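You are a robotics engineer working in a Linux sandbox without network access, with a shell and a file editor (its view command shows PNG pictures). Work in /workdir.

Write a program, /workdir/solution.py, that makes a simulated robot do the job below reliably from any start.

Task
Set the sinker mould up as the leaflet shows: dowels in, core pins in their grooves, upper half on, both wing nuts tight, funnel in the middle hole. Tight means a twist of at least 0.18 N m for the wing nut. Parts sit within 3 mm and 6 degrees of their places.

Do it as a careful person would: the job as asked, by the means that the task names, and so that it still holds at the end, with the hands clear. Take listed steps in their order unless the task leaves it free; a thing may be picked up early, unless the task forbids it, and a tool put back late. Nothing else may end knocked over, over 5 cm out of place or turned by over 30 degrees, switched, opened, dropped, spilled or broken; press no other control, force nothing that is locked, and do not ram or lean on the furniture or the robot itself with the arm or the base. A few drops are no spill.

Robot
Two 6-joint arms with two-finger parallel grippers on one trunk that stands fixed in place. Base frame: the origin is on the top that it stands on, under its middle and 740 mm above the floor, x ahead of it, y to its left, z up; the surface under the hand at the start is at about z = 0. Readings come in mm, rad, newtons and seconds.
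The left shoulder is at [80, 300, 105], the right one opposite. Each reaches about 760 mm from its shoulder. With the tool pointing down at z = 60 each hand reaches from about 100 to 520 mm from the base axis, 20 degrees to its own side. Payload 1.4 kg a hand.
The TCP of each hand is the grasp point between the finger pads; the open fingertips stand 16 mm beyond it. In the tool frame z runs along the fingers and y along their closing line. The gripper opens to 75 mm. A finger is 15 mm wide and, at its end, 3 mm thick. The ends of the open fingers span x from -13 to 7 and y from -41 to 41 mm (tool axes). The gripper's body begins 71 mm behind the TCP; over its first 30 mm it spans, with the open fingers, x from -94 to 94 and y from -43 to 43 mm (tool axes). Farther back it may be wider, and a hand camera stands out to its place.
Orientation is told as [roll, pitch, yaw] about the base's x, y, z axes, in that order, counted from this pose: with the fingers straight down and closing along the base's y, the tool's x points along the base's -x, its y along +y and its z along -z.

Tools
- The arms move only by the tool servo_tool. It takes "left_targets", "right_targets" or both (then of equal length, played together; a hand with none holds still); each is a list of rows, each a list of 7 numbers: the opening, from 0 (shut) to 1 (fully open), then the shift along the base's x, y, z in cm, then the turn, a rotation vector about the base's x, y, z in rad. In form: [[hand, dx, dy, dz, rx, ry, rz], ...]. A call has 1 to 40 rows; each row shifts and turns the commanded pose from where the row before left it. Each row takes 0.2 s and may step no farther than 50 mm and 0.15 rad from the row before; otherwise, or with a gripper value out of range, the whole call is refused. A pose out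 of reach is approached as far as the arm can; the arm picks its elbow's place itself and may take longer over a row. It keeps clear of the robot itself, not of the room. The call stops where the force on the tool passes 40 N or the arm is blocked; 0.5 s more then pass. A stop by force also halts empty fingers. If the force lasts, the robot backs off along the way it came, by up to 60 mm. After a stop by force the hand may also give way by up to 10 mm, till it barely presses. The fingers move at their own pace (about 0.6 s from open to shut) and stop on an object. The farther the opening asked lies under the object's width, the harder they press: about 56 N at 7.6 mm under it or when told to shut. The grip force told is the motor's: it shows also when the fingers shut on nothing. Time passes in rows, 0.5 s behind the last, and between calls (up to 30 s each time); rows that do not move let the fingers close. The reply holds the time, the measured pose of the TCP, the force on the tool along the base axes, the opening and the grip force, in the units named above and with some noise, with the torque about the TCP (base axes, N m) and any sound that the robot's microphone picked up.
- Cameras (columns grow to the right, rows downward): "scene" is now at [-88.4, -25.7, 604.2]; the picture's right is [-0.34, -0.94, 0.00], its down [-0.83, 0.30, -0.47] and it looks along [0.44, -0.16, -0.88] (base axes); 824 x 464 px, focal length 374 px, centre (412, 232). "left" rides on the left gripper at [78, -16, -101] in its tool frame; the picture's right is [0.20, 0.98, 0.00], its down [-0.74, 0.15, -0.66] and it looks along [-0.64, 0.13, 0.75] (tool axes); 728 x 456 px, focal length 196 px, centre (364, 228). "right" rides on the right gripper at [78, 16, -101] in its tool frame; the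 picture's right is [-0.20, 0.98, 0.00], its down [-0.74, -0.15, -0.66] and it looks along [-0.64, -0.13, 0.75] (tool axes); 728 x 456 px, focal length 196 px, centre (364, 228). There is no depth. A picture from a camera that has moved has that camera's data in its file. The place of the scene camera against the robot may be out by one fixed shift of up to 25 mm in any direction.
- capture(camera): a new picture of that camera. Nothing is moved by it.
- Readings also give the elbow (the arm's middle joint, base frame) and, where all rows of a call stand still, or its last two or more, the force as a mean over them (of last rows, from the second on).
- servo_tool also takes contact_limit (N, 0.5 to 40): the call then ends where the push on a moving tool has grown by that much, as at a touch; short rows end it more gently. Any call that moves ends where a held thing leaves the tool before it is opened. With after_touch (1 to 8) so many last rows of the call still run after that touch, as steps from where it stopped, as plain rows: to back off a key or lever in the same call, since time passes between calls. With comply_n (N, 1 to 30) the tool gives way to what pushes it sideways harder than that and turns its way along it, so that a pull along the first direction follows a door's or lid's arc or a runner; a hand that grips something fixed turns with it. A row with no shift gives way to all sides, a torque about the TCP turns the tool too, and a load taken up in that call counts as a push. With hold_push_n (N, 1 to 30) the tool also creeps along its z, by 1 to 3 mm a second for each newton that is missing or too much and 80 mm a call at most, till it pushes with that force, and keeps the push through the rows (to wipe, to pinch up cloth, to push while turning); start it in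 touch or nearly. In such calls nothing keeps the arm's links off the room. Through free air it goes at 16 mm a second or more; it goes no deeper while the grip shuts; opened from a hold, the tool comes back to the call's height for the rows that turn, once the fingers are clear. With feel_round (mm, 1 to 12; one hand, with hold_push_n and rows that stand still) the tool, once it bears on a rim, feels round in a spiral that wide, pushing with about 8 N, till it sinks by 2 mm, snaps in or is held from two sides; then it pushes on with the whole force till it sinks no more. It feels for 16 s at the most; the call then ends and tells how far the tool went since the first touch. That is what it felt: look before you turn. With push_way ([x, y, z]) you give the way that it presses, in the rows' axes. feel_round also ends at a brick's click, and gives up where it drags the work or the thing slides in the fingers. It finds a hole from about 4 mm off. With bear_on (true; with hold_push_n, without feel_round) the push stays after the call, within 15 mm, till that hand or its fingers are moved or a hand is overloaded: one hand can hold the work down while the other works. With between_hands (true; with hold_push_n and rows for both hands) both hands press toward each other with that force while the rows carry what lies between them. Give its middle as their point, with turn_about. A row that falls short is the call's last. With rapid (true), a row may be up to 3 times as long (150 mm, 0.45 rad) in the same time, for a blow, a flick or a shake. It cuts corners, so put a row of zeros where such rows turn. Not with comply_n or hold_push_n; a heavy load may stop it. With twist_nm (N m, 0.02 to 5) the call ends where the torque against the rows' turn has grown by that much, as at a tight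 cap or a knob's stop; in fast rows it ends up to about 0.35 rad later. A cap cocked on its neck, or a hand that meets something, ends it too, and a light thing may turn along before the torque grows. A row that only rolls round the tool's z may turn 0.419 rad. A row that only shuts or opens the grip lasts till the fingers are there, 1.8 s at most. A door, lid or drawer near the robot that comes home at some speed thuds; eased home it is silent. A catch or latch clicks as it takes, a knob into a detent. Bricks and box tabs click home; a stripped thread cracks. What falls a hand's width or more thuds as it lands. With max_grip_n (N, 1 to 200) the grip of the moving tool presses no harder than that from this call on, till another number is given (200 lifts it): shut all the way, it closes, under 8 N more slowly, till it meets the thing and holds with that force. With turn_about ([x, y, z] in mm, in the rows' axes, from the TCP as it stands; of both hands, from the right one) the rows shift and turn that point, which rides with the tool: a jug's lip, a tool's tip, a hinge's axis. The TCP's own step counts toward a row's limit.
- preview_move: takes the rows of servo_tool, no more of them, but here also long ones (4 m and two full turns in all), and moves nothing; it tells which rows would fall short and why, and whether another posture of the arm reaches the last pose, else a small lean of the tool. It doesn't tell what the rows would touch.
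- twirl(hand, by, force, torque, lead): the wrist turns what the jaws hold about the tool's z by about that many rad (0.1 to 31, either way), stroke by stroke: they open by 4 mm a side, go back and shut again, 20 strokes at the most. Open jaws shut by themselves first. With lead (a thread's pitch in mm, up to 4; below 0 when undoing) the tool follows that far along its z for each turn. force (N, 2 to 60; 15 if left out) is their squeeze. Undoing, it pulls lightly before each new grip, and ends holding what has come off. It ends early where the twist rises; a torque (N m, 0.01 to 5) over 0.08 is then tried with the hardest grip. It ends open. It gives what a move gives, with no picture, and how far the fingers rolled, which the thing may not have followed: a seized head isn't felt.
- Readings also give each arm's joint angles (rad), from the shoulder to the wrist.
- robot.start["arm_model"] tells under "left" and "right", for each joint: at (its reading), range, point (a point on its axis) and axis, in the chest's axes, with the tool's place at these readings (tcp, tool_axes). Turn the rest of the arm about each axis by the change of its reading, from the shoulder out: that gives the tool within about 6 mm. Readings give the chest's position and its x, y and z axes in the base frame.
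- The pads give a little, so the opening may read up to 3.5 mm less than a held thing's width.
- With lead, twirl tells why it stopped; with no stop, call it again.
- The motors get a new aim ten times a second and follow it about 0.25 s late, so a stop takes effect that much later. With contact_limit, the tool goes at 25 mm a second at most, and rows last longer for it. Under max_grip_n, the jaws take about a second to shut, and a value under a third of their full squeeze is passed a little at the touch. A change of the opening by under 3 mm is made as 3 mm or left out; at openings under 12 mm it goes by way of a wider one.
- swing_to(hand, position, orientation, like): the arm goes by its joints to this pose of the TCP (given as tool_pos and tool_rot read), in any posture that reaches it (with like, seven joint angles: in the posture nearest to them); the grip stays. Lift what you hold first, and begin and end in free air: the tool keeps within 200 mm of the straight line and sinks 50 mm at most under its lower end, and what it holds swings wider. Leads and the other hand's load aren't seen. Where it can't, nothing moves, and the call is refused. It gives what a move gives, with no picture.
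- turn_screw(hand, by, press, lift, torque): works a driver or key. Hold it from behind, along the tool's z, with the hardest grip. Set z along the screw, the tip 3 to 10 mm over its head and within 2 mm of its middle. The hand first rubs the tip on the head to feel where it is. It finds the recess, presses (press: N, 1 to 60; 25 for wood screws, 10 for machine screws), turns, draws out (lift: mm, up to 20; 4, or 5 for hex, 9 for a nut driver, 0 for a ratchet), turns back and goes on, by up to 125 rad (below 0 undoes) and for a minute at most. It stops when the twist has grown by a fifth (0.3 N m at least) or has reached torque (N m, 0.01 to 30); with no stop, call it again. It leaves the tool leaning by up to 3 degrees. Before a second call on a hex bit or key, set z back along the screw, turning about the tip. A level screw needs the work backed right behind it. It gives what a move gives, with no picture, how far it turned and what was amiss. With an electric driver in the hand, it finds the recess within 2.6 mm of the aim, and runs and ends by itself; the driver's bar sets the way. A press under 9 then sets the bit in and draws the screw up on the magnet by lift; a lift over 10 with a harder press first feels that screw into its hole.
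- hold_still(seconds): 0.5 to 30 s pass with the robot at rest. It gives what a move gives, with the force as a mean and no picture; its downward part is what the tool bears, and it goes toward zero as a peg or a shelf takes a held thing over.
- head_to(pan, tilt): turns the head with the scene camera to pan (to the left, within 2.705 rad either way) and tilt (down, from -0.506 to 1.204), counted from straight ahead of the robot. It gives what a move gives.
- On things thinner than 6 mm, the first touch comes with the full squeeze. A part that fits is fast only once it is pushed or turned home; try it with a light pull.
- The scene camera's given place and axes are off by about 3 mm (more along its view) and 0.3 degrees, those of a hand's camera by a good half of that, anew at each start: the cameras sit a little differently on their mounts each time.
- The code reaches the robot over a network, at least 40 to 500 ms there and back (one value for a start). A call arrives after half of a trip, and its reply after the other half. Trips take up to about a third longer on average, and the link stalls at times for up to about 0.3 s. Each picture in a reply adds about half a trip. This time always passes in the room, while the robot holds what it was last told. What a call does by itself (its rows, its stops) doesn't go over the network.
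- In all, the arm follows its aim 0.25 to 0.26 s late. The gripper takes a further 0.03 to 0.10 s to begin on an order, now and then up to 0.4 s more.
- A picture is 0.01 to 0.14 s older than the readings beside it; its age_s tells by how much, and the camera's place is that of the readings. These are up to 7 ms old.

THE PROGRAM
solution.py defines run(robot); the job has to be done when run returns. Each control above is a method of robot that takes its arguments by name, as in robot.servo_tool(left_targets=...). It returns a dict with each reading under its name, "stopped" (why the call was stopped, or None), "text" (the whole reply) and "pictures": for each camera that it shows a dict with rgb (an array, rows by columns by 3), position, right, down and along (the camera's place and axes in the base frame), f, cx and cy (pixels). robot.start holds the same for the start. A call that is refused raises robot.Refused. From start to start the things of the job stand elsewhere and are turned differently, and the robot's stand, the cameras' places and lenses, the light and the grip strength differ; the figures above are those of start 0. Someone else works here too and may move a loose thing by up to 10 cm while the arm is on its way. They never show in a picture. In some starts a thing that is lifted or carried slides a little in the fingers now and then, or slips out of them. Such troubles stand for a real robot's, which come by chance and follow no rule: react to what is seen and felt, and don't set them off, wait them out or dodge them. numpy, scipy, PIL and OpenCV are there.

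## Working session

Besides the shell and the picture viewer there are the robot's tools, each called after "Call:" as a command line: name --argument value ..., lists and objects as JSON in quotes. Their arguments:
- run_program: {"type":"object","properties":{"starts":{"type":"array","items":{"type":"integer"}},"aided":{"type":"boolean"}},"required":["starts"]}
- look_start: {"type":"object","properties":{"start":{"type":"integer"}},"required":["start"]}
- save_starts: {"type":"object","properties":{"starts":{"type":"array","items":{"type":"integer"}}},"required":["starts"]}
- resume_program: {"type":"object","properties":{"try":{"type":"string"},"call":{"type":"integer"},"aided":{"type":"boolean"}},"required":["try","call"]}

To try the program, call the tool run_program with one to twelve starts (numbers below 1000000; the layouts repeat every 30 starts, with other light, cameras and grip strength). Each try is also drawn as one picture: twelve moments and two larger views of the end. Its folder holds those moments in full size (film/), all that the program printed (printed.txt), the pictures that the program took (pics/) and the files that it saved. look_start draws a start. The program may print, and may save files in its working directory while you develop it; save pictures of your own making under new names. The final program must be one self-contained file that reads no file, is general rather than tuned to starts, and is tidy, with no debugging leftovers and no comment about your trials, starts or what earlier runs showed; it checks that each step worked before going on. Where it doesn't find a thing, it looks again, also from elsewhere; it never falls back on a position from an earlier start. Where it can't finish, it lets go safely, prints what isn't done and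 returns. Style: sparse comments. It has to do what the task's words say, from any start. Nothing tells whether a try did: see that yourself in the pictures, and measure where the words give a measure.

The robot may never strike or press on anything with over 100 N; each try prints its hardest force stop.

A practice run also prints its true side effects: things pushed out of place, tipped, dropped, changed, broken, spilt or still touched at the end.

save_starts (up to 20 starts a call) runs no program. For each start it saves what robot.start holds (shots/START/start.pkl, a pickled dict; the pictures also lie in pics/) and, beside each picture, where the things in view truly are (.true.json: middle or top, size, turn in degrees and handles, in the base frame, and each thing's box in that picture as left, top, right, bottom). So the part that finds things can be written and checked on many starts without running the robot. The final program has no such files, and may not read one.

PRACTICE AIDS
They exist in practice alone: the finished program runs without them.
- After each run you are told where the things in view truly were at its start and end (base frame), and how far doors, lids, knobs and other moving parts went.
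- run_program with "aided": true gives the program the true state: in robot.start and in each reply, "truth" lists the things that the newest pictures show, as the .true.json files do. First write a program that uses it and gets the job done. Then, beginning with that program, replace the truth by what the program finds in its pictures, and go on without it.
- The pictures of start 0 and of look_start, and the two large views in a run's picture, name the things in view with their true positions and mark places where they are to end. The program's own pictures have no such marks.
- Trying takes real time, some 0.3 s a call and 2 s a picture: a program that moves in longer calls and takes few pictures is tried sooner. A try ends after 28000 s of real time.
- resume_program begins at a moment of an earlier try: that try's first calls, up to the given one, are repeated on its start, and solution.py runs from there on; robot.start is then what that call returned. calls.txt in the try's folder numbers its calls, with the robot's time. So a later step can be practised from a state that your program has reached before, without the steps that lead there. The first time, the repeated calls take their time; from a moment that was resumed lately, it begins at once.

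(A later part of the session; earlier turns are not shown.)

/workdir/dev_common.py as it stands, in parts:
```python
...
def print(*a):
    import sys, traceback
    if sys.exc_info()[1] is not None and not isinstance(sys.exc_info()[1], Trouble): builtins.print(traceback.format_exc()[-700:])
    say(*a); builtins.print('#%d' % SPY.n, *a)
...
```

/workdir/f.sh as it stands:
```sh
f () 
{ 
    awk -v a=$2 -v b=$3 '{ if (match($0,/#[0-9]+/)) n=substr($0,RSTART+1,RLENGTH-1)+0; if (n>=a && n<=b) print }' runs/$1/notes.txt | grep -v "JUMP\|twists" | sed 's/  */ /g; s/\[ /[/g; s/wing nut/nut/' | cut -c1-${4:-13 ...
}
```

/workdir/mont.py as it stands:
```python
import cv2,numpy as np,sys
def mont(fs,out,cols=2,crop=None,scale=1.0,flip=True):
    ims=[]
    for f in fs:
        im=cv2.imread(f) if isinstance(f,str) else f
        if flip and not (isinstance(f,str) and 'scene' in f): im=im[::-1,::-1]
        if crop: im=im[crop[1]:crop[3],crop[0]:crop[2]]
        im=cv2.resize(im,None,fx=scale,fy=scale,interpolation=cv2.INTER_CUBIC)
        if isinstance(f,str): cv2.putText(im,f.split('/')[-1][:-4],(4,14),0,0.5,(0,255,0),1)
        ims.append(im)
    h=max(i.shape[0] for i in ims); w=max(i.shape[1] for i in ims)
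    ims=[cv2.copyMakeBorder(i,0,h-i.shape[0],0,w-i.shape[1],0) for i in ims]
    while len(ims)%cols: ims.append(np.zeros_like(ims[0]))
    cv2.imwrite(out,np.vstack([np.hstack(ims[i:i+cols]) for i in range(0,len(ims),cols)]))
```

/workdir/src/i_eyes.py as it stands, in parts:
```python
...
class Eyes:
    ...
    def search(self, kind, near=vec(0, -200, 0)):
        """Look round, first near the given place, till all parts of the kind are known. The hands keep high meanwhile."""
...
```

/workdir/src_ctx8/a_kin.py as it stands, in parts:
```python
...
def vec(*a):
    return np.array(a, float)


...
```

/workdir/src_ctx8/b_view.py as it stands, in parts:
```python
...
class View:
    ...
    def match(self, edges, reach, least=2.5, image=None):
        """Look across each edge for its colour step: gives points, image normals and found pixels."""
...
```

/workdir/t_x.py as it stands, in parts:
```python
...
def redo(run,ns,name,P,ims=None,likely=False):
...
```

Call:
run_program --starts '[152,155,159,162,166,173,177]' --aided true

```text
start 152: the program ran to its end; ended at 1581 s after 923 calls; force stops 0; side effects: none; picture: runs/037_start152/film.png
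truly, at the start (base frame, mm): core pin middle [267.0, 210.0, 28.0], turned -90.0 degrees; core pin middle [267.0, 160.0, 28.0], turned -90.0 degrees; core pin middle [382.0, 210.0, 28.0], turned -90.0 degrees; core pin middle [382.0, 160.0, 28.0], turned -90.0 degrees; steel dowel middle [468.0, -141.0, 28.0], turned 94.0 degrees; steel dowel middle [437.0, -138.0, 28.0], turned 53.0 degrees; upper mould half middle [405.0, 0.0, 30.0], turned -90.0 degrees; pouring funnel middle [301.0, -241.0, 33.0], turned -50.0 degrees; wing nut middle [169.0, -120.0, 7.0], turned -139.0 degrees; wing nut middle [480.0, -196.0, 22.0], turned -8.0 degrees; casting board middle [340.0, 0.0, 14.0], turned -90.0 degrees; sinker mould middle [266.0, 0.0, 49.0], turned -90.0 degrees; mould leaflet middle [628.0, 27.0, 133.0], turned -89.0 degrees
truly, at the end (base frame, mm): core pin middle [259.0, 17.0, 52.0], turned -90.0 degrees; core pin middle [257.0, -49.0, 52.0], turned -91.0 degrees; core pin middle [259.0, 50.0, 52.0], turned -90.0 degrees; core pin middle [259.0, -16.0, 52.0], turned -90.0 degrees; steel dowel middle [264.0, 68.0, 54.0], turned 79.0 degrees; steel dowel middle [296.0, -68.0, 54.0], turned 14.0 degrees; upper mould half middle [280.0, -1.0, 61.0], turned -90.0 degrees; pouring funnel middle [280.0, -1.0, 78.0], turned 31.0 degrees; wing nut middle [280.0, -85.0, 81.0], turned -156.0 degrees; wing nut middle [280.0, 85.0, 81.0], turned 118.0 degrees
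#227 SABOTAGE drop core pin [  8. 140.  99.]
#227 Setback: dropped.
#304 SABOTAGE drop upper half [ 65.   1. 108.]
#304 Setback: dropped.
#876 SABOTAGE pull 3 10
#923 The mould is set up.

start 155: the program ran to its end; ended at 1501 s after 995 calls; force stops 0; side effects: none; picture: runs/037_start155/film.png
truly, at the start (base frame, mm): core pin middle [267.0, 210.0, 28.0], turned -90.0 degrees; core pin middle [267.0, 160.0, 28.0], turned -90.0 degrees; core pin middle [382.0, 210.0, 28.0], turned -90.0 degrees; core pin middle [382.0, 160.0, 28.0], turned -90.0 degrees; steel dowel middle [169.0, -234.0, 14.0], turned -50.0 degrees; steel dowel middle [467.0, -180.0, 28.0], turned -78.0 degrees; upper mould half middle [405.0, 0.0, 30.0], turned -90.0 degrees; pouring funnel middle [388.0, -246.0, 33.0], turned 14.0 degrees; wing nut middle [241.0, -258.0, 22.0], turned -20.0 degrees; wing nut middle [163.0, -133.0, 8.0], turned 56.0 degrees; casting board middle [340.0, 0.0, 14.0], turned -90.0 degrees; sinker mould middle [266.0, 0.0, 49.0], turned -90.0 degrees; mould leaflet middle [613.0, -1.0, 133.0], turned -87.0 degrees
truly, at the end (base frame, mm): core pin middle [259.0, 16.0, 52.0], turned -90.0 degrees; core pin middle [259.0, -49.0, 52.0], turned -90.0 degrees; core pin middle [259.0, 49.0, 52.0], turned -90.0 degrees; core pin middle [259.0, -17.0, 52.0], turned -90.0 degrees; steel dowel middle [264.0, 68.0, 54.0], turned 120.0 degrees; upper mould half middle [280.0, -1.0, 61.0], turned -90.0 degrees; pouring funnel middle [280.0, 0.0, 78.0], turned -39.0 degrees; wing nut middle [280.0, 85.0, 81.0], turned -59.0 degrees; wing nut middle [280.0, -85.0, 81.0], turned -153.0 degrees
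#79 SABOTAGE drop dowel [  58. -132.   82.]
#79 Setback: dropped.
#211 SABOTAGE drop core pin [ 45. 161. 107.]
#211 Setback: dropped.
#343 SABOTAGE drop upper half [ 66.  -1. 109.]
#343 Setback: dropped.
#830 SABOTAGE drop funnel [  48. -246.   74.]
#830 Setback: dropped.
#941 SABOTAGE pull 3 12
#995 The mould is set up.

start 159: the program ran to its end; ended at 1069 s after 794 calls; force stops 0; side effects: none; picture: runs/037_start159/film.png
truly, at the start (base frame, mm): core pin middle [267.0, 210.0, 28.0], turned -90.0 degrees; core pin middle [267.0, 160.0, 28.0], turned -90.0 degrees; core pin middle [382.0, 210.0, 28.0], turned -90.0 degrees; core pin middle [382.0, 160.0, 28.0], turned -90.0 degrees; steel dowel middle [468.0, -90.0, 28.0], turned -151.0 degrees; steel dowel middle [394.0, -315.0, 14.0], turned -140.0 degrees; upper mould half middle [405.0, 0.0, 30.0], turned -90.0 degrees; pouring funnel middle [474.0, 38.0, 33.0], turned -52.0 degrees; wing nut middle [417.0, -262.0, 22.0], turned -176.0 degrees; wing nut middle [498.0, -169.0, 10.0], turned -100.0 degrees; casting board middle [340.0, 0.0, 14.0], turned -90.0 degrees; sinker mould middle [266.0, 0.0, 49.0], turned -90.0 degrees; mould leaflet middle [626.0, -3.0, 133.0], turned -90.0 degrees
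truly, at the end (base frame, mm): core pin middle [259.0, 16.0, 52.0], turned -90.0 degrees; core pin middle [259.0, -50.0, 52.0], turned -90.0 degrees; core pin middle [257.0, 49.0, 52.0], turned -90.0 degrees; core pin middle [259.0, -16.0, 52.0], turned -91.0 degrees; steel dowel middle [296.0, -68.0, 54.0], turned -141.0 degrees; steel dowel middle [264.0, 68.0, 54.0], turned -124.0 degrees; upper mould half middle [403.0, 1.0, 30.0], turned -90.0 degrees; pouring funnel middle [474.0, 38.0, 33.0], turned -52.0 degrees; wing nut middle [417.0, -262.0, 22.0], turned -176.0 degrees; wing nut middle [498.0, -169.0, 10.0], turned -99.0 degrees
#300 SABOTAGE drop upper half [-20. -11. 120.]
#300 Setback: dropped.
#323 Setback: the upper half was not where it had been.
#441 Setback: the upper half does not stay in its place.
#782 Setback: the upper half does not stay in its place.
#790 Cannot go on: the upper half does not stay in its place.
#794 Not done: upper half, wing nut, wing nut, funnel.

start 162: the program ran to its end; ended at 1497 s after 930 calls; force stops 0; side effects: none; picture: runs/037_start162/film.png
truly, at the start (base frame, mm): core pin middle [217.0, 210.0, 28.0], turned -90.0 degrees; core pin middle [217.0, 160.0, 28.0], turned -90.0 degrees; core pin middle [332.0, 210.0, 28.0], turned -90.0 degrees; core pin middle [332.0, 160.0, 28.0], turned -90.0 degrees; steel dowel middle [317.0, -272.0, 14.0], turned 36.0 degrees; steel dowel middle [366.0, -281.0, 6.0], turned 180.0 degrees; upper mould half middle [355.0, 0.0, 30.0], turned -90.0 degrees; pouring funnel middle [437.0, 40.0, 33.0], turned -85.0 degrees; wing nut middle [437.0, -240.0, 22.0], turned -1.0 degrees; wing nut middle [438.0, -85.0, 22.0], turned 25.0 degrees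; casting board middle [290.0, 0.0, 14.0], turned -90.0 degrees; mould leaflet middle [570.0, 0.0, 133.0], turned -90.0 degrees; sinker mould middle [216.0, 0.0, 49.0], turned -90.0 degrees
truly, at the end (base frame, mm): core pin middle [208.0, 16.0, 52.0], turned -90.0 degrees; core pin middle [208.0, -49.0, 52.0], turned -90.0 degrees; core pin middle [209.0, 49.0, 52.0], turned -90.0 degrees; core pin middle [208.0, -16.0, 52.0], turned -91.0 degrees; steel dowel middle [246.0, -68.0, 54.0], turned -10.0 degrees; steel dowel middle [214.0, 68.0, 54.0], turned 26.0 degrees; upper mould half middle [230.0, -1.0, 61.0], turned -90.0 degrees; pouring funnel middle [230.0, 0.0, 78.0], turned -120.0 degrees; wing nut middle [230.0, 85.0, 81.0], turned 114.0 degrees; wing nut middle [230.0, -85.0, 81.0], turned 38.0 degrees
#121 Setback: the dowel is not where it was.
#142 SABOTAGE drop dowel [10.  7. 60.]
#142 Setback: dropped.
#150 Setback: the dowel is not where it was.
#249 SABOTAGE drop core pin [-83. -18. 109.]
#249 Setback: dropped.
#351 SABOTAGE drop upper half [63.  4. 83.]
#351 Setback: dropped.
#889 SABOTAGE pull 5 12
#930 The mould is set up.

start 166: the program ran to its end; ended at 1323 s after 567 calls; force stops 0; side effects: none; picture: runs/037_start166/film.png
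truly, at the start (base frame, mm): core pin middle [267.0, 210.0, 28.0], turned -90.0 degrees; core pin middle [267.0, 160.0, 28.0], turned -90.0 degrees; core pin middle [382.0, 210.0, 28.0], turned -90.0 degrees; core pin middle [382.0, 160.0, 28.0], turned -90.0 degrees; steel dowel middle [467.0, -212.0, 28.0], turned -19.0 degrees; steel dowel middle [170.0, -204.0, 14.0], turned 160.0 degrees; upper mould half middle [405.0, 0.0, 30.0], turned -90.0 degrees; pouring funnel middle [268.0, -295.0, 19.0], turned -71.0 degrees; wing nut middle [464.0, -129.0, 22.0], turned -47.0 degrees; wing nut middle [176.0, -123.0, 8.0], turned -77.0 degrees; mould leaflet middle [609.0, -57.0, 133.0], turned -89.0 degrees; casting board middle [340.0, 0.0, 14.0], turned -90.0 degrees; sinker mould middle [266.0, 0.0, 49.0], turned -90.0 degrees
truly, at the end (base frame, mm): core pin middle [259.0, 16.0, 52.0], turned -90.0 degrees; core pin middle [259.0, -49.0, 52.0], turned -90.0 degrees; core pin middle [258.0, 50.0, 52.0], turned -90.0 degrees; core pin middle [258.0, -17.0, 52.0], turned -91.0 degrees; steel dowel middle [264.0, 68.0, 54.0], turned -51.0 degrees; upper mould half middle [280.0, 2.0, 93.0], turned -90.0 degrees; pouring funnel middle [268.0, -295.0, 19.0], turned -71.0 degrees; wing nut middle [462.0, -128.0, 22.0], turned -47.0 degrees; wing nut middle [176.0, -123.0, 8.0], turned -77.0 degrees
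#104 SABOTAGE drop dowel [ 44. -38.  97.]
#104 Setback: dropped.
#227 SABOTAGE drop core pin [-71. 208. 104.]
#227 Setback: dropped.
#321 SABOTAGE drop upper half [-58.   3. 136.]
#321 Setback: dropped.
#563 Setback: a upper half cannot be found.
#563 Cannot go on: a upper half cannot be found.
#567 Not done: upper half, wing nut, wing nut, funnel.

start 173: the program ran to its end; ended at 3458 s after 1539 calls; force stops 0; side effects: none; picture: runs/037_start173/film.png
truly, at the start (base frame, mm): core pin middle [267.0, 210.0, 28.0], turned -90.0 degrees; core pin middle [267.0, 160.0, 28.0], turned -90.0 degrees; core pin middle [382.0, 210.0, 28.0], turned -90.0 degrees; core pin middle [382.0, 160.0, 28.0], turned -90.0 degrees; steel dowel middle [210.0, -177.0, 28.0], turned -174.0 degrees; steel dowel middle [408.0, -279.0, 14.0], turned 94.0 degrees; upper mould half middle [405.0, 0.0, 30.0], turned -90.0 degrees; pouring funnel middle [168.0, -198.0, 19.0], turned 81.0 degrees; wing nut middle [367.0, -219.0, 22.0], turned -94.0 degrees; wing nut middle [268.0, -290.0, 8.0], turned 120.0 degrees; casting board middle [340.0, 0.0, 14.0], turned -90.0 degrees; sinker mould middle [266.0, 0.0, 49.0], turned -90.0 degrees; mould leaflet middle [612.0, -3.0, 133.0], turned -90.0 degrees
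truly, at the end (base frame, mm): core pin middle [229.0, 84.0, 37.0], turned -158.0 degrees; core pin middle [258.0, -50.0, 52.0], turned -90.0 degrees; core pin middle [382.0, 210.0, 28.0], turned -90.0 degrees; core pin middle [258.0, -17.0, 52.0], turned -89.0 degrees; steel dowel middle [296.0, -68.0, 54.0], turned 158.0 degrees; steel dowel middle [264.0, 68.0, 54.0], turned 99.0 degrees; upper mould half middle [405.0, 0.0, 30.0], turned -90.0 degrees; pouring funnel middle [168.0, -198.0, 19.0], turned 81.0 degrees; wing nut middle [367.0, -217.0, 22.0], turned -94.0 degrees; wing nut middle [268.0, -290.0, 8.0], turned 120.0 degrees
#211 SABOTAGE drop core pin [-70.  49. 105.]
#211 Setback: dropped.
#221 Setback: the core pin is not where it was.
#363 Setback: the core pin was not where it had been.
#506 Setback: the core pin was not where it had been.
#649 Setback: the core pin was not where it had been.
#800 Setback: the core pin was not where it had been.
#951 Setback: the core pin was not where it had been.
#1094 Setback: the core pin was not where it had been.
#1245 Setback: the core pin was not where it had been.
#1388 Setback: the core pin was not where it had been.
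#1535 Setback: the core pin was not where it had been.
#1535 Cannot go on: the core pin was not where it had been.
#1539 Not done: core pin, core pin, upper half, wing nut, wing nut, funnel.

start 177: the program ran to its end; ended at 975 s after 592 calls; force stops 0; side effects: none; picture: runs/037_start177/film.png
truly, at the start (base frame, mm): core pin middle [267.0, 210.0, 28.0], turned -90.0 degrees; core pin middle [267.0, 160.0, 28.0], turned -90.0 degrees; core pin middle [382.0, 210.0, 28.0], turned -90.0 degrees; core pin middle [382.0, 160.0, 28.0], turned -90.0 degrees; steel dowel middle [194.0, -218.0, 28.0], turned -32.0 degrees; steel dowel middle [156.0, -117.0, 14.0], turned 76.0 degrees; upper mould half middle [405.0, 0.0, 30.0], turned -90.0 degrees; pouring funnel middle [469.0, -208.0, 33.0], turned -5.0 degrees; wing nut middle [383.0, -280.0, 8.0], turned -24.0 degrees; wing nut middle [482.0, -75.0, 22.0], turned -119.0 degrees; casting board middle [340.0, 0.0, 14.0], turned -90.0 degrees; sinker mould middle [266.0, 0.0, 49.0], turned -90.0 degrees; mould leaflet middle [616.0, -4.0, 133.0], turned -90.0 degrees
truly, at the end (base frame, mm): core pin middle [259.0, 16.0, 52.0], turned -90.0 degrees; core pin middle [258.0, -50.0, 52.0], turned -90.0 degrees; core pin middle [259.0, 49.0, 52.0], turned -90.0 degrees; core pin middle [259.0, -16.0, 52.0], turned -90.0 degrees; steel dowel middle [264.0, 68.0, 54.0], turned -175.0 degrees; steel dowel middle [225.0, -72.0, 36.0], turned -53.0 degrees; upper mould half middle [351.0, -6.0, 27.0], turned -90.0 degrees; pouring funnel middle [469.0, -208.0, 33.0], turned -5.0 degrees; wing nut middle [383.0, -280.0, 8.0], turned -24.0 degrees; wing nut middle [481.0, -77.0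, 22.0], turned -119.0 degrees
#68 SABOTAGE drop dowel [-81. -76. 133.]
#68 Setback: dropped.
#145 Setback: the dowel was not where it had been.
#151 Setback: the dowel is not where it was.
#161 Setback: the dowel is not where it was.
#375 Setback: the dowel is not where it was.
#411 SABOTAGE drop upper half [ 14.  -9. 115.]
#411 Setback: dropped.
#436 Setback: the upper half was not where it had been.
#440 Setback: no grip reaches the upper half.
#444 Setback: no grip reaches the upper half.
#448 Setback: no grip reaches the upper half.
#588 Setback: a upper half cannot be found.
#588 Cannot go on: a upper half cannot be found.
#592 Not done: upper half, wing nut, wing nut, funnel.
```

```bash
cd /workdir && . ./f.sh; f 037_start159 296 445 150 | grep -v "confirm" | head -70; cat lib.py | head -40
```

```text
#297 lifted upper half 0.00 [61.5 3.7 54.7] t2 | err [-0.5 0.7 0.7] t2 [0.14 0. 14.58]
SABOTAGE drop upper half [-20. -11. 120.]
Setback: dropped.
#304 examine upper half 0.48 [-60.2 1.4 60.6] t1 | err [-87.2 11.4 30.6] t168
#306 examine upper half 0.34 [-60.1 0.1 58.7] t1 | err [-87.1 10.1 28.7] t168
#308 examine upper half 0.38 [-60.1 -0.4 57.7] t5 | err [-87.1 9.6 27.7] t168
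#310 examine upper half 0.29 [-59. -1.5 56.8] t2 | err [-86. 8.5 26.8] t168
#312 examine upper half 0.30 [-58.7 -1. 57.1] t2 | err [-85.7 9. 27.1] t168
#321 examine upper half 0.71 [26.8 -10.2 29.5] t13 | err [-0.2 -0.2 -0.5] t168
#323 examine upper half 0.72 [26.7 -10.1 29.6] t12 | err [-0.3 -0.1 -0.4] t168
Setback: the upper half was not where it had been.
#325 examine upper half 0.70 [26.5 -10.5 29.7] t12 | err [-0.5 -0.5 -0.3] t168
#327 examine upper half 0.72 [26.5 -10.4 29.6] t12 | err [-0.5 -0.4 -0.4] t168
#329 examine upper half 0.72 [26.5 -10. 29.6] t13 | err [-0.5 -0. -0.4] t168
#331 examine upper half 0.71 [26.5 -10.4 29.6] t12 | err [-0.5 -0.4 -0.4] t168
PLAN upper half 6.4 left 56 23,-8,44 y-88 p7 r12 -> 64,1,43 y-89 p7 r0 True
#333 refresh upper half 0.77 [26.6 -10.5 29.7] t13 | err [-0.4 -0.5 -0.3] t168
#339 at grip 6.2 miss [-0.8 -1.5 -0.9] shift [0. -0. -0.] roll 13
#340 shut 56 l [1.2 -0.3 0.4 0. -0.5 0.1] F [-0.1 -0.9 1.1] M [0.06 0.05 0. ] gap 56.0
#343 lifted upper half 0.00 [19.8 -5.4 52.6] t11 | err [-0.2 -0.4 -0.4] t170 [1.64 0. 15.99]
#345 brought upper half 0.00 [68.7 -4.1 78.4] t1 | err [-0.3 -0.1 0.4] t179
#350 hover upper half 0.00 [64.2 0.6 64.7] t0 | err [0.2 -0.4 -0.3] t179 [-0.8 0.6 -0.3]
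#359 hover upper half 0.00 [64.8 1.4 60.5] t1 | err [-0.2 0.4 0.5] t179 [-0.2 1.4 -4.5]
#364 sunk l [-1.1 1. 21.8 0.3 0.3 0. ] F [3.6 -2.7 -3. ] M [0. 0.02 -0.01] gap 56.0
#366 in upper half 0.00 [63.5 3. 30.4] t0 | err [0.5 0. 0.4] t180
#370 examine upper half 0.72 [63.6 2.8 30.6] t0 | err [0.6 -0.2 0.6] t180
#372 examine upper half 0.82 [63.5 2.9 30.2] t0 | err [0.5 -0.1 0.2] t180
PLAN upper half 6.2 left 56 63,5,44 y-89 p14 r0 -> 64,2,43 y-89 p14 r0 True
#374 refresh upper half 0.78 [63.5 3. 30.2] t0 | err [0.5 -0. 0.2] t180
#380 at grip 16.1 miss [-0. 0.8 -0.8] shift [-0. -0. -0.] roll -0
#381 shut 56 l [-0.4 -0.1 -0.2 -0.2 0.1 0.1] F [2.6 -1.2 2. ] M [0.18 0.2 0.03] gap 56.0
#384 lifted upper half 0.00 [59.5 6.7 54.5] t3 | err [-0.5 -0.3 0.5] t178 [1.23 0. 15.41]
#386 brought upper half 0.00 [65.9 0.2 76.4] t0 | err [-0.1 0.2 0.4] t180
#391 hover upper half 0.00 [64.5 -0.3 64. ] t0 | err [-0.5 -0.3 0. ] t180 [-0.5 -0.3 -1. ]
#392 sunk l [-1.5 0.3 23.9 0.2 0.1 -0. ] F [2.8 -2. -4. ] M [0. 0. -0.01] gap 56.0
#394 in upper half 0.00 [61.6 1.5 30.3] t0 | err [-0.4 -0.5 0.3] t180
#398 examine upper half 0.82 [61.7 1.6 30.4] t0 | err [-0.3 -0.4 0.4] t180
#400 examine upper half 0.82 [61.7 1.7 30.3] t0 | err [-0.3 -0.3 0.3] t180
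PLAN upper half 6.2 left 56 61,4,44 y-90 p14 r0 -> 64,2,43 y-89 p14 r0 True
#402 refresh upper half 0.78 [61.7 1.7 30.3] t0 | err [-0.3 -0.3 0.3] t180
#408 at grip 14.4 miss [-0.7 0. 1.5] shift [-0. -0. -0.] roll -0
#409 shut 56 l [-0.8 0. -1.2 0.1 0.1 0. ] F [-1. 1.4 0.4] M [-0.26 -0.15 -0.03] gap 56.0
#412 lifted upper half 0.00 [57.8 5.1 54. ] t2 | err [-0.2 0.1 0. ] t178 [1.42 0. 12.21]
#414 brought upper half 0.00 [65.4 -1.7 80.4] t0 | err [-0.6 0.3 0.4] t180
#423 hover upper half 0.00 [65. 1.3 62. ] t0 | err [0. 0.3 0. ] t180 [0. 1.3 -3. ]
#428 hover upper half 0.00 [64. -0.8 66. ] t0 | err [0. 0.2 -0. ] t180 [-1. -0.8 1. ]
#437 sunk l [-0.5 1.3 21.6 0.1 0.3 0.1] F [2.8 -2.6 -3.4] M [0.04 -0.06 -0.02] gap 56.0
#439 in upper half 0.00 [62.3 0.6 30.6] t0 | err [0.3 0.6 0.6] t180
Setback: the upper half does not stay in its place.
#443 examine upper half 0.82 [62.3 0.1 30.5] t0 | err [0.3 0.1 0.5] t180
#445 examine upper half 0.82 [62.4 0.3 30.5] t0 | err [0.4 0.3 0.5] t180
import glob,pickle
for f in sorted(glob.glob('/workdir/src/[a-y]_*.py')): exec(compile(open(f).read(),f,'exec'))
np.set_printoptions(precision=2,suppress=True,linewidth=170)
DEG=vec(1,1,1,57.3,57.3,57.3)
from mont import mont
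def views(run,tag=None):
    out=[]
    for e in pickle.load(open(f'/workdir/runs/{run}/log.pkl','rb')):
        if tag is not None and not e['tag'].startswith(tag): continue
        v=View(e["pic"],e["T"]);v.rgb*=np.float32(e.get("gains",1));v.e=e;v.tool=e['tool'];v.gap=e['gap']
        if e['tool'] is not None: v.hide_hand(e['tool'],e['gap'])
        out.append(v)
    return out
def ortho(v,T,half,res=.1,grid=5,gamma=.8):
    a,b=np.meshgrid(np.arange(-half[0],half[0],res),np.arange(half[1],-half[1],-res))
    im=sample(v.e['pic']['rgb'].astype('f4'),v.project(apply(T,np.stack([a,b,a*0],-1))))
    im=(255*np.clip(im[:,:,::-1]/255,0,1)**gamma).astype(np.uint8).copy()
    for t in np.arange(-200,200,grid):
        for u in np.arange(-200,200,grid): cv2.circle(im,(int((t+half[0])/res),int((half[1]-u)/res)),1 if t and u else 2,(0,255,0),-1)
    return im
def zoom(v,P,r=40,k=5,marks=(),gamma=.8):
    c=np.round(v.project(vec(*P))).astype(int)
    M=np.array([[k,0,(r-c[0])*k+(k-1)/2],[0,k,(r-c[1])*k+(k-1)/2]],float)
    im=cv2.warpAffine((255*(v.e['pic']['rgb'][:,:,::-1]/255.)**gamma).astype(np.uint8),M,(2*r*k,2*r*k),flags=cv2.INTER_CUBIC)
    for i,m in enumerate(marks):
        for u in v.project(m): cv2.circle(im,tuple(np.clip(np.round((M@[*u,1])*16),-1e6,1e6).astype(int)),14,[(0,255,0),(255,0,255),(255,255,0)][i%3],-1,cv2.LINE_AA,4)
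    return im[::-1,::-1].copy() if v.tool is not None else im
def entries(run):
    with open(f'/workdir/runs/{run}/log.pkl','rb') as f:
        while True:
            try: e=pickle.load(f)
            except EOFError: return
            yield from (e if isinstance(e,list) else [e])
def load(run,pick=lambda e:True):
    V=[]
    for e in entries(run):
        if not pick(e): continue
        if 'png' in e: e['pic']['rgb']=cv2.imdecode(e['png'],1)
        v=View(e['pic'],e['T']);v.rgb*=np.float32(e['gains']);v.e=e;v.tool=e['tool'];v.gap=e['gap']
        v.hidden=np.unpackbits(e['hidden']).reshape(v.hidden.shape);V.append(v)
```

```bash
cd /workdir && . ./f.sh; f 037_start173 205 380 150 | head -60; echo; f 037_start177 405 470 150 | head -40; grep -h -B3 "left the tool" runs/03[0-6]*/notes.txt runs/02[5-9]*/notes.txt | grep -v JUMP | grep -B2 "STOP" | grep -v "nut\|^--\|STOP" | cut -c1-120 | head -30
```

```text
#205 shut 14 l [-1.6 1.4 -0.7 0.5 0.1 0.4] F [0.2 0.4 1.2] M [-0.05 -0.05 0.17] gap 12.4
#208 lifted core pin 0.00 [-68.6 208.8 45.8] t91 | err [1.4 -0.2 0.8] t90 [-21.26 0. 10.24]
SABOTAGE drop core pin [-70. 49. 105.]
Setback: dropped.
#215 examine core pin 0.67 [-110.9 83.4 36.2] t93 | err [0.1 -0.6 -0.8] t90
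#217 examine core pin 0.61 [-112. 83.4 36.2] t93 | err [-1. -0.6 -0.8] t90
#219 examine core pin 0.57 [-112.1 83.4 36.2] t93 | err [-1.1 -0.6 -0.8] t90
PLAN core pin 11.7 left 36.0 -107,59,56 y-165 p0 r0 -> -14,363,27 y-7 p0 r0 False
#221 refresh core pin 0.25 [-110.9 82.5 36.1] t93 | err [0.1 -1.5 -0.9] t90
Setback: the core pin is not where it was.
#225 examine core pin 0.28 [-109.9 82.8 36.2] t93 | err [1.1 -1.2 -0.8] t90
#227 examine core pin 0.22 [-110.2 82.6 36.2] t93 | err [0.8 -1.4 -0.8] t90
#229 examine core pin 0.05 [-81.3 49.5 52. ] t90 | err [29.7 -34.5 15. ] t90
#231 examine core pin 0.12 [-104.1 82.3 36.2] t93 | err [6.9 -1.7 -0.8] t90
#240 examine core pin 0.17 [-110.8 83.4 36.2] t93 | err [0.2 -0.6 -0.8] t90
#242 examine core pin 0.26 [-109.5 83.3 36.2] t93 | err [1.5 -0.7 -0.8] t90
#251 examine core pin 0.19 [-110.1 83.6 36.2] t93 | err [0.9 -0.4 -0.8] t90
#253 examine core pin 0.21 [-110.3 83.3 37.1] t93 | err [0.7 -0.7 0.1] t90
#262 examine core pin 0.21 [-109.9 83.6 36.2] t93 | err [1.1 -0.4 -0.8] t90
#264 examine core pin 0.28 [-110.2 83.4 36.2] t93 | err [0.8 -0.6 -0.8] t90
#300 examine core pin 0.18 [-110.5 83.7 36.2] t93 | err [0.5 -0.3 -0.8] t90
#302 examine core pin 0.27 [-109.2 83.5 36.2] t93 | err [1.8 -0.5 -0.8] t90
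#336 examine core pin 0.17 [-112.9 83.2 36.2] t93 | err [-1.9 -0.8 -0.8] t90
#338 examine core pin 0.27 [-110.1 83.1 36.2] t93 | err [0.9 -0.9 -0.8] t90
#347 examine core pin 0.21 [-110.3 83.3 36.2] t93 | err [0.7 -0.7 -0.8] t90
#349 examine core pin 0.28 [-109.9 83.3 36.2] t93 | err [1.1 -0.7 -0.8] t90
#359 examine core pin 0.69 [-110.7 83.7 36.2] t93 | err [0.3 -0.3 -0.8] t90
#361 examine core pin 0.63 [-111.8 83.8 36.2] t93 | err [-0.8 -0.2 -0.8] t90
#363 examine core pin 0.63 [-111.7 84.1 36.2] t93 | err [-0.7 0.1 -0.8] t90
Setback: the core pin was not where it had been.
#366 examine core pin 0.45 [-110.2 82.8 36.2] t93 | err [0.8 -1.2 -0.8] t90
#368 examine core pin 0.35 [-110.2 82.8 36.2] t93 | err [0.8 -1.2 -0.8] t90
#370 examine core pin 0.30 [-110.1 82.7 36.2] t93 | err [0.9 -1.3 -0.8] t90
#372 examine core pin 0.08 [-109.6 82.6 36.2] t93 | err [1.4 -1.4 -0.8] t90
#374 examine core pin 0.11 [-79.7 50.4 51.4] t90 | err [31.3 -33.6 14.4] t90

#405 shut 56 l [-0.7 0.4 -0.7 0.1 -0. 0.1] F [2.3 -1.8 1.9] M [0.18 0.22 -0.01] gap 55.6
#408 lifted upper half 0.00 [61.8 2.6 53.1] t2 | err [-0.2 -0.4 0.1] t2 [1.36 0. 16.96]
SABOTAGE drop upper half [14. -9. 115.]
Setback: dropped.
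#415 examine upper half 0.61 [-58.5 -0.5 58.7] t1 | err [-69.5 5.5 31.7] t9
#417 examine upper half 0.62 [-58.4 0.6 57.2] t4 | err [-69.4 6.6 30.2] t9
#419 examine upper half 0.49 [-58.4 0.3 57.4] t4 | err [-69.4 6.3 30.4] t9
#421 examine upper half 0.62 [-58.8 -2.6 58.2] t2 | err [-69.8 3.4 31.2] t9
#423 examine upper half 0.55 [-58.6 0.3 56.4] t4 | err [-69.6 6.3 29.4] t9
#425 examine upper half 0.44 [-58.6 0. 56.7] t4 | err [-69.6 6. 29.7] t9
#434 examine upper half 0.91 [10.9 -5.8 27.5] t9 | err [-0.1 0.2 0.5] t9
#436 examine upper half 0.91 [11. -5.8 27.4] t9 | err [-0. 0.2 0.4] t9
Setback: the upper half was not where it had been.
#438 examine upper half 0.92 [10.9 -6.1 27.3] t9 | err [-0.1 -0.1 0.3] t9
#440 examine upper half 0.93 [10.8 -6. 27.4] t9 | err [-0.2 0. 0.4] t9
Setback: no grip reaches the upper half.
#442 examine upper half 0.91 [10.8 -5.8 27.4] t9 | err [-0.2 0.2 0.4] t9
#444 examine upper half 0.93 [10.8 -5.9 27.4] t9 | err [-0.2 0.1 0.4] t9
Setback: no grip reaches the upper half.
#446 examine upper half 0.92 [10.9 -6.1 27.3] t9 | err [-0.1 -0.1 0.3] t9
#448 examine upper half 0.93 [10.8 -6. 27.4] t9 | err [-0.2 0. 0.4] t9
Setback: no grip reaches the upper half.
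#569 at grip 2.3 miss [-4.5  0.2  3.4] shift [ 0.4 -0.3 -0.5] roll -16
#575 at grip 2.4 miss [-3.2 -3.5  1.6] shift [ 0.2  0.6 -0.3] roll -16
#298 at grip 6.0 miss [ 0.7 -0.1  0.4] shift [ 0.2  0.2 -0.2] roll 18
#583 shut 39 r [-0.8  0.1 -0.  -0.1  0.2  0. ] F [-0.1  0.6  1.8] M [0.02 0.09 0.  ] gap 38.0
#622 shut 39 r [-0.5  0.2 -0.4  0.1  0.2 -0.3] F [-0.2 -0.9  1.8] M [-0.01  0.05  0.  ] gap 38.0
#653 shut 39 l [ 0.2 -0.6 -0.1 -0.2 -0.5  0.1] F [2.8 0.1 1.8] M [-0.02  0.02  0.  ] gap 38.2
#818 at grip 7.2 miss [ 0.2  0.1 -0.6] shift [ 0.6  0.4 -1.1] roll -17
#391 shut 39 r [ 0.   0.4  0.1 -0.   0.  -0.1] F [-1.7 -1.3  1.2] M [0.   0.07 0.01] gap 37.8
#417 shut 39 r [ 2.6 -0.   0.3  0.2 -0.4 -0.1] F [-1.3 -0.2  2.2] M [-0.03  0.06  0.02] gap 38.1
GAPS [37.8, 37.4, 37.4]
#92 shut 32 r [-0.1 -0.2 -1.6 -0.1  0.2 -0.1] F [0.5 0.3 0.4] M [0.03 0.03 0.01] gap 30.2
#142 shut 39 r [-2.1 -0.2 -0.7 -0.2  0.2  0. ] F [ 0.2 -0.   2.7] M [-0.01  0.11 -0.03] gap 38.2
GAPS [38.2, 38.2, 38.2]
GAPS [38.5, 38.5, 38.5]
#462 shut 39 r [-0.7  0.7 -2.   0.1  0.3  0.1] F [ 0.1 -0.4  0.2] M [0.01 0.03 0.02] gap 38.2
GAPS [38.2, 38.2, 38.2]
#799 shut 39 r [ 1.2 -0.1 -0.5  0.1 -0.5 -0.1] F [ 1.4 -0.2  2.7] M [-0.01  0.07  0.02] gap 38.2
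#549 shut 39 r [ 1.1  0.4 -0.7 -0.  -0.6 -0.2] F [ 1.3 -1.7  3.1] M [0.03 0.03 0.03] gap 38.0
GAPS [38.4, 38.4, 38.4]
#222 shut 39 r [-0.8 -0.5 -0.6  0.2  0.4 -0.1] F [ 0.9 -0.7  3.3] M [-0.13  0.04  0.01] gap 37.7
GAPS [38.0, 38.0, 38.0]
#518 shut 39 r [-0.  -0.6 -0.1 -0.   0.  -0.1] F [-1.6 -0.2  2.3] M [-0.02  0.    0.04] gap 37.7
GAPS [38.1, 38.1, 38.1]
GAPS [37.8, 37.8, 37.8]
#340 shut 39 r [ 2.3 -0.7 -1.   0.  -0.9 -0.1] F [-4.  -1.6 12. ] M [-0.27  0.15 -0.04] gap 38.4
#541 at grip 13.2 miss [ 0.1 -0.8  0.5] shift [ 0.2  0.1 -0.1] roll -1
#345 shut 39 r [-0.6  1.7 -1.   0.3 -0.2  0. ] F [-1.1 -0.9  2.6] M [-0.06  0.11  0.05] gap 38.1
#314 at grip 16.1 miss [ 0.1  0.4 -0.3] shift [-0.  0.  0.] roll -0
#315 shut 56 r [ 0.5  0.3 -0.3  0.1 -0.1 -0. ] F [2.6 2.4 1.9] M [-0.19  0.23 -0.03] gap 55.8
#551 at grip 13.0 miss [-1.  -1.7  1.5] shift [ 0.1  1.1 -0.3] roll -1
```

```bash
cd /workdir && python3 - <<'EOF'
import glob,re
for f in sorted(glob.glob('runs/0[23]*/notes.txt')):
    L=[l for l in open(f).read().split('\n') if 'JUMP' not in l]
    if any('SABOTAGE' in l for l in L) or not any(l.startswith('PLAN upper') for l in L): continue
    plan=''
    for i,l in enumerate(L):
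        if l.startswith('PLAN'): plan=l
        if 'left the tool' in l and 'STOP' in l:
            print(f.split('/')[1], plan[5:15], '|', re.sub(r' +',' ',L[i-1])[:60],'|', re.search(r'#\d+',l).group(), re.search(r'row \d+',l).group(), '|', re.sub(r' +',' ',L[i+1])[:40])
print(len([f for f in glob.glob('runs/0[23]*/notes.txt') if 'PLAN upper' in open(f).read() and 'SABOTAGE' not in open(f).read()]))
EOF
python3 - <<'EOF'
import glob,re
# natural slides: big in-hand errors
for f in sorted(glob.glob('/workdir/runs/0[23]*/notes.txt')):
    t=open(f).read()
    if 'SABOTAGE' in t or 'PLAN upper' not in t: continue
    o=[]
    for l in t.split('\n'):
        m=re.match(r'#(\d+) (lifted|brought|hover) (.*?) 0.00 .*err \[(.*?)\]',l)
        if m:
            e=[float(x) for x in m.group(4).split()]
            if max(abs(e[0]),abs(e[1]),abs(e[2]))>3.5: o.append('%s %s %s %s'%(m.group(1),m.group(2),m.group(3),e))
    if o: print(f.split('/')[3], '; '.join(o)[:330])
EOF
```

```text
023_start0 wing nut 5 | #1349 stroke wing nut 0.67 [-60. -84.9 80.9] t0 | err [ 0. 0 | #1365 row 2 | twists [ 0.06 0.04 0.07 0.07 0.05 0.03 0
024_start1 wing nut 2 | #370 at grip 13.3 r [-0.5 -0.1 0.2 0.1 -0.1 0.3] F [ 0.5 -0. | #372 row 1 | #372 shut 30 r [-1.2 -1. -1.2 -0.5 0.1 -
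024_start1 wing nut 1 | #419 lifted wing nut 0.00 [ 52.9 -238.6 34.6] t89 | err [-1. | #420 row 16 | Setback: the right hand was stopped: sto
024_start1 wing nut 1 | #619 lifted wing nut 0.00 [ 125.1 -248.4 32.6] t91 | err [0. | #620 row 4 | Setback: the right hand was stopped: sto
024_start2 wing nut 1 | #580 at grip 1.7 r [-0.1 -0.9 0.5 0.3 -0. -0.1] F [-0.4 -1.6 | #582 row 2 | #582 shut 39 r [ 1.3 -2.8 0.9 1.2 -0.1 -
024_start3 funnel 22. | #900 shut 34 r [ 0.1 3.3 5.9 0.9 0. -0.1] F [-0.1 -0.6 2.3]  | #902 row 2 | Setback: the funnel slipped out of the f
024_start3 funnel 22. | #917 shut 34 r [ 0.7 -1. 4.3 0.1 -0.2 -0. ] F [-0.2 -1.4 1.8 | #919 row 2 | Setback: the funnel slipped out of the f
024_start3 funnel 22. | #934 shut 34 r [ 1.3 -1.2 5.1 0.4 0.1 0.3] F [-0.1 -0.7 2.1] | #936 row 2 | Setback: the funnel slipped out of the f
024_start3 funnel 22. | #951 shut 32 r [-0.1 -0.7 -0.8 -0.4 0.3 0.1] F [-0.1 -0.3 1. | #953 row 2 | Setback: the funnel slipped out of the f
024_start3 funnel 22. | #969 shut 34 l [-0.7 -0.6 3.1 -0.2 0.4 -0.3] F [ 0.2 -0.7 2. | #971 row 2 | Setback: the funnel slipped out of the f
024_start4 wing nut 1 | #303 shut 39 r [-1.8 1.7 2. 1. 0. -0.6] F [-1. -0.5 2.8] M [ | #305 row 2 | Setback: the wing nut slipped out of the
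024_start4 wing nut 1 | #467 at grip 12.9 r [ 0.1 -0. -0.8 0.2 -0. 0. ] F [1.6 0.6 0 | #469 row 1 | #469 shut 26 r [-0.1 -0.7 -1.5 -0. 0.2 0
024_start4 wing nut 1 | #648 shut 40 r [ 0.1 0.9 0.7 0. -0.1 -0.1] F [0.9 0.7 1.2] M | #650 row 2 | Setback: the wing nut slipped out of the
024_start4 wing nut 1 | #734 at grip 8.6 r [ 0.1 0.1 1.1 -0. -0.1 -0.1] F [-0.4 0.5  | #736 row 2 | #736 shut 32 r [-0.8 1.8 -1.1 0.2 0.4 0.
024_start5 funnel 5.6 | #729 lifted funnel 0.00 [ 47.6 -246.5 44.7] t1 | err [ 0.6 0 | #730 row 6 | Setback: the right hand was stopped: sto
025_start28 wing nut 1 | #372 brought wing nut 0.00 [-217.6 36.4 48.6] t21 | err [-7. | #377 row 1 | #381 laid l [ 6.1 -21.7 9.3 -5.9 -2.6 0.
025_start7 wing nut 1 | #377 at grip 1.7 r [ 1.8 -0.5 0.4 -0. -0.1 -0.2] F [ 0.2 -1. | #379 row 2 | #379 shut 39 r [ 3.8 6.6 10.5 3.2 -1.2 -
025_start7 wing nut 1 | #603 brought wing nut 0.00 [-60.9 30.6 106.8] t22 | err [ 0. | #612 row 5 | #612 laid l [-0.3 0.3 -1.4 -0.1 -0.2 0.3
025_start9 wing nut 1 | #334 shut 39 r [-2.7 1.7 0.1 0.3 0.1 0.6] F [1. 1.5 2.9] M [ | #336 row 2 | Setback: the wing nut slipped out of the
025_start9 wing nut 2 | #543 at grip 2.1 r [-0.3 0.3 -1. -0. -0.2 0.1] F [1.9 1.4 2. | #545 row 1 | #545 shut 24 r [11.9 6.6 7.5 0.9 -3.1 0.
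027_start17 wing nut 1 | #607 shut 18 r [-0.1 0.3 -0.6 -0. 0. 0.2] F [0. 0. 1.] M [ 0 | #609 row 2 | Setback: the wing nut slipped out of the
027_start17 wing nut 1 | #679 shut 39 r [ 0. 0.5 0.1 0.5 0.1 -0.3] F [ 1.2 -1.5 1.7]  | #681 row 2 | Setback: the wing nut slipped out of the
030_start38 wing nut 1 | #575 at grip 2.4 miss [-3.2 -3.5 1.6] shift [ 0.2 0.6 -0.3]  | #576 row 2 | #576 shut 39 r [ 7.1 1.6 7.2 0.4 -2.3 0.
030_start40 wing nut 1 | #298 at grip 6.0 miss [ 0.7 -0.1 0.4] shift [ 0.2 0.2 -0.2]  | #299 row 2 | #299 shut 39 r [-1.2 -0.7 -0.7 -0.2 0.2 
030_start61 wing nut 1 | #586 lifted wing nut 0.00 [ 126.4 -247.7 31.5] t90 | err [ 0 | #587 row 6 | Setback: the right hand was stopped: sto
030_start61 wing nut 1 | #625 lifted wing nut 0.00 [ 135.8 -278. 19.6] t90 | err [-0. | #626 row 18 | Setback: the right hand was stopped: sto
034_start86 wing nut 1 | #343 lifted wing nut 0.00 [-184.7 -232.6 16.6] t90 | err [-3 | #344 row 4 | Setback: the right hand was stopped: sto
035_start114 wing nut 1 | #541 at grip 13.2 miss [ 0.1 -0.8 0.5] shift [ 0.2 0.1 -0.1] | #542 row 2 | #542 shut 12 r [-1. 2.2 6.6 0.4 -0.1 0.1
035_start115 wing nut 1 | #348 lifted wing nut 0.00 [131.8 -47.7 23.2] t89 | err [ 1.8 | #349 row 20 | Setback: the right hand was stopped: sto
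035_start95 upper half | #315 shut 56 r [ 0.5 0.3 -0.3 0.1 -0.1 -0. ] F [2.6 2.4 1.9] | #317 row 4 | Setback: the upper half slipped out of t
035_start98 wing nut 1 | #551 at grip 13.0 miss [-1. -1.7 1.5] shift [ 0.1 1.1 -0.3]  | #552 row 2 | #552 shut 18 r [-1.2 -0.7 -1.2 -0.1 0.1 
036_start128 upper half | #284 shut 56 l [-1.3 -0.1 -1. 0.1 0.2 0.1] F [-2.4 2.8 0.4]  | #286 row 4 | Setback: the upper half slipped out of t
036_start128 wing nut 1 | #340 at grip 2.6 miss [-3. 0.4 -0.7] shift [0.5 0.6 0.1] rol | #341 row 1 | #341 shut 39 r [10.6 -1.2 2.4 -0.1 -2.8 
036_start128 wing nut 1 | #356 at grip 1.5 miss [ 0.3 -0.6 -1.8] shift [-0.3 0.8 0.1]  | #357 row 2 | #357 shut 39 r [ 3. 3.1 -1.9 1.1 -0.8 -0
036_start134 wing nut 1 | #359 lifted wing nut 0.00 [ 27.4 -101.6 30.1] t90 | err [ 0. | #360 row 4 | Setback: the right hand was stopped: sto
47
023_start0 166 lifted dowel [-12.8, -1.0, -0.1]; 168 brought dowel [12.6, 4.5, 1.0]; 647 lifted core pin [-0.1, -1.5, -4.7]; 649 brought core pin [1.0, 0.2, -5.4]; 913 lifted core pin [-1.4, -2.4, -5.1]; 915 brought core pin [-2.1, -3.2, -4.4]; 1039 lifted core pin [0.6, 0.1, -3.6]; 1074 lifted core pin [-1.5, 2.5, -5.9]
024_start1 276 brought core pin [-0.8, 3.9, 3.7]; 392 lifted wing nut [-3.4, -5.0, -0.8]; 394 brought wing nut [6.0, -4.7, -0.7]
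024_start2 289 brought upper half [0.1, -1.5, 5.4]; 298 hover upper half [-0.5, -1.7, 5.1]; 385 lifted wing nut [2.3, -4.1, 1.8]; 387 brought wing nut [-0.5, -0.3, 5.1]; 600 lifted wing nut [-4.8, 2.6, -0.9]; 602 brought wing nut [-0.2, -4.4, -1.0]; 626 lifted wing nut [-0.0, -4.0, -0.4]
024_start3 833 lifted funnel [8.0, -20.2, -6.2]; 835 brought funnel [1.5, 5.2, -22.8]; 844 hover funnel [1.5, 4.0, -23.3]
024_start4 420 lifted wing nut [-5.0, 7.8, 1.3]; 422 brought wing nut [-4.2, 8.3, 0.9]; 472 lifted wing nut [-7.1, -5.6, -1.8]; 474 brought wing nut [-5.6, -6.4, -1.8]; 560 brought wing nut [2.3, 3.7, 0.1]; 739 lifted wing nut [4.2, 2.6, 0.2]
025_start0 640 lifted wing nut [-0.2, -0.3, 3.7]
025_start15 526 brought wing nut [-1.4, -4.0, 1.3]
025_start28 372 brought wing nut [-7.6, 6.4, 16.6]
025_start3 343 brought wing nut [0.4, -4.6, 1.9]; 640 lifted wing nut [0.4, 6.7, 0.3]; 642 brought wing nut [-0.2, -1.2, 5.3]
025_start9 548 lifted wing nut [0.7, 8.7, -3.5]; 550 brought wing nut [-7.0, -2.8, -4.5]
027_start18 173 lifted core pin [0.2, 0.4, -7.2]; 175 brought core pin [0.5, -0.3, -6.6]
030_start36 301 brought upper half [-0.1, -0.1, 6.1]; 310 hover upper half [-0.1, -0.2, 7.2]
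030_start38 616 brought wing nut [-0.9, 5.3, 0.2]
030_start40 272 brought upper half [0.5, 1.0, 7.6]; 277 hover upper half [0.5, 1.3, 7.2]
030_start51 584 lifted wing nut [-3.7, 0.4, -1.3]
034_start79 617 brought wing nut [-0.7, 0.8, 3.8]
034_start86 343 lifted wing nut [-3.7, 0.4, 0.6]
035_start106 129 brought core pin [1.1, -0.4, -3.6]; 553 lifted wing nut [4.7, 6.6, -0.0]; 556 brought wing nut [-2.1, -7.2, 0.4]; 586 lifted wing nut [1.9, -4.0, -3.3]; 588 brought wing nut [1.3, 2.3, 5.8]
035_start110 702 hover wing nut [3.6, -0.9, 2.1]
035_start115 614 lifted wing nut [1.9, 5.6, -0.8]; 616 brought wing nut [-3.7, -3.6, -0.9]
035_start95 409 lifted wing nut [1.2, -5.6, -0.0]; 411 brought wing nut [-1.4, 2.4, 5.0]; 625 brought wing nut [-1.1, 1.7, 3.7]
036_start131 339 brought wing nut [-1.8, 1.6, 4.0]
036_start137 546 lifted wing nut [-9.6, 0.8, -0.1]; 548 brought wing nut [9.8, 2.6, -0.1]; 638 lifted wing nut [14.3, 6.6, -5.0]
```

```bash
cd /workdir && cat > t_173.py <<'EOF'
from t_ch import *
ims=[];r='037_start173'
for ns in ((215,217),(221,225),(366,368)): redo(r,ns,'core pin',vec(-111,84,37),ims,True)
mont(ims,'pics/m.png',4,None,1,False)
EOF
python3 t_173.py
```

```text
(215, 217) core pin 0.61 [-0.96 -0.64 -0.83] 93.0 90 t0.4
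(221, 225) core pin 0.22 [-0.38 -1.49 -2.02] 93.0 90 t0.2
(366, 368) core pin 0.35 [ 0.82 -1.14 -0.82] 93.0 90 t0.2
```

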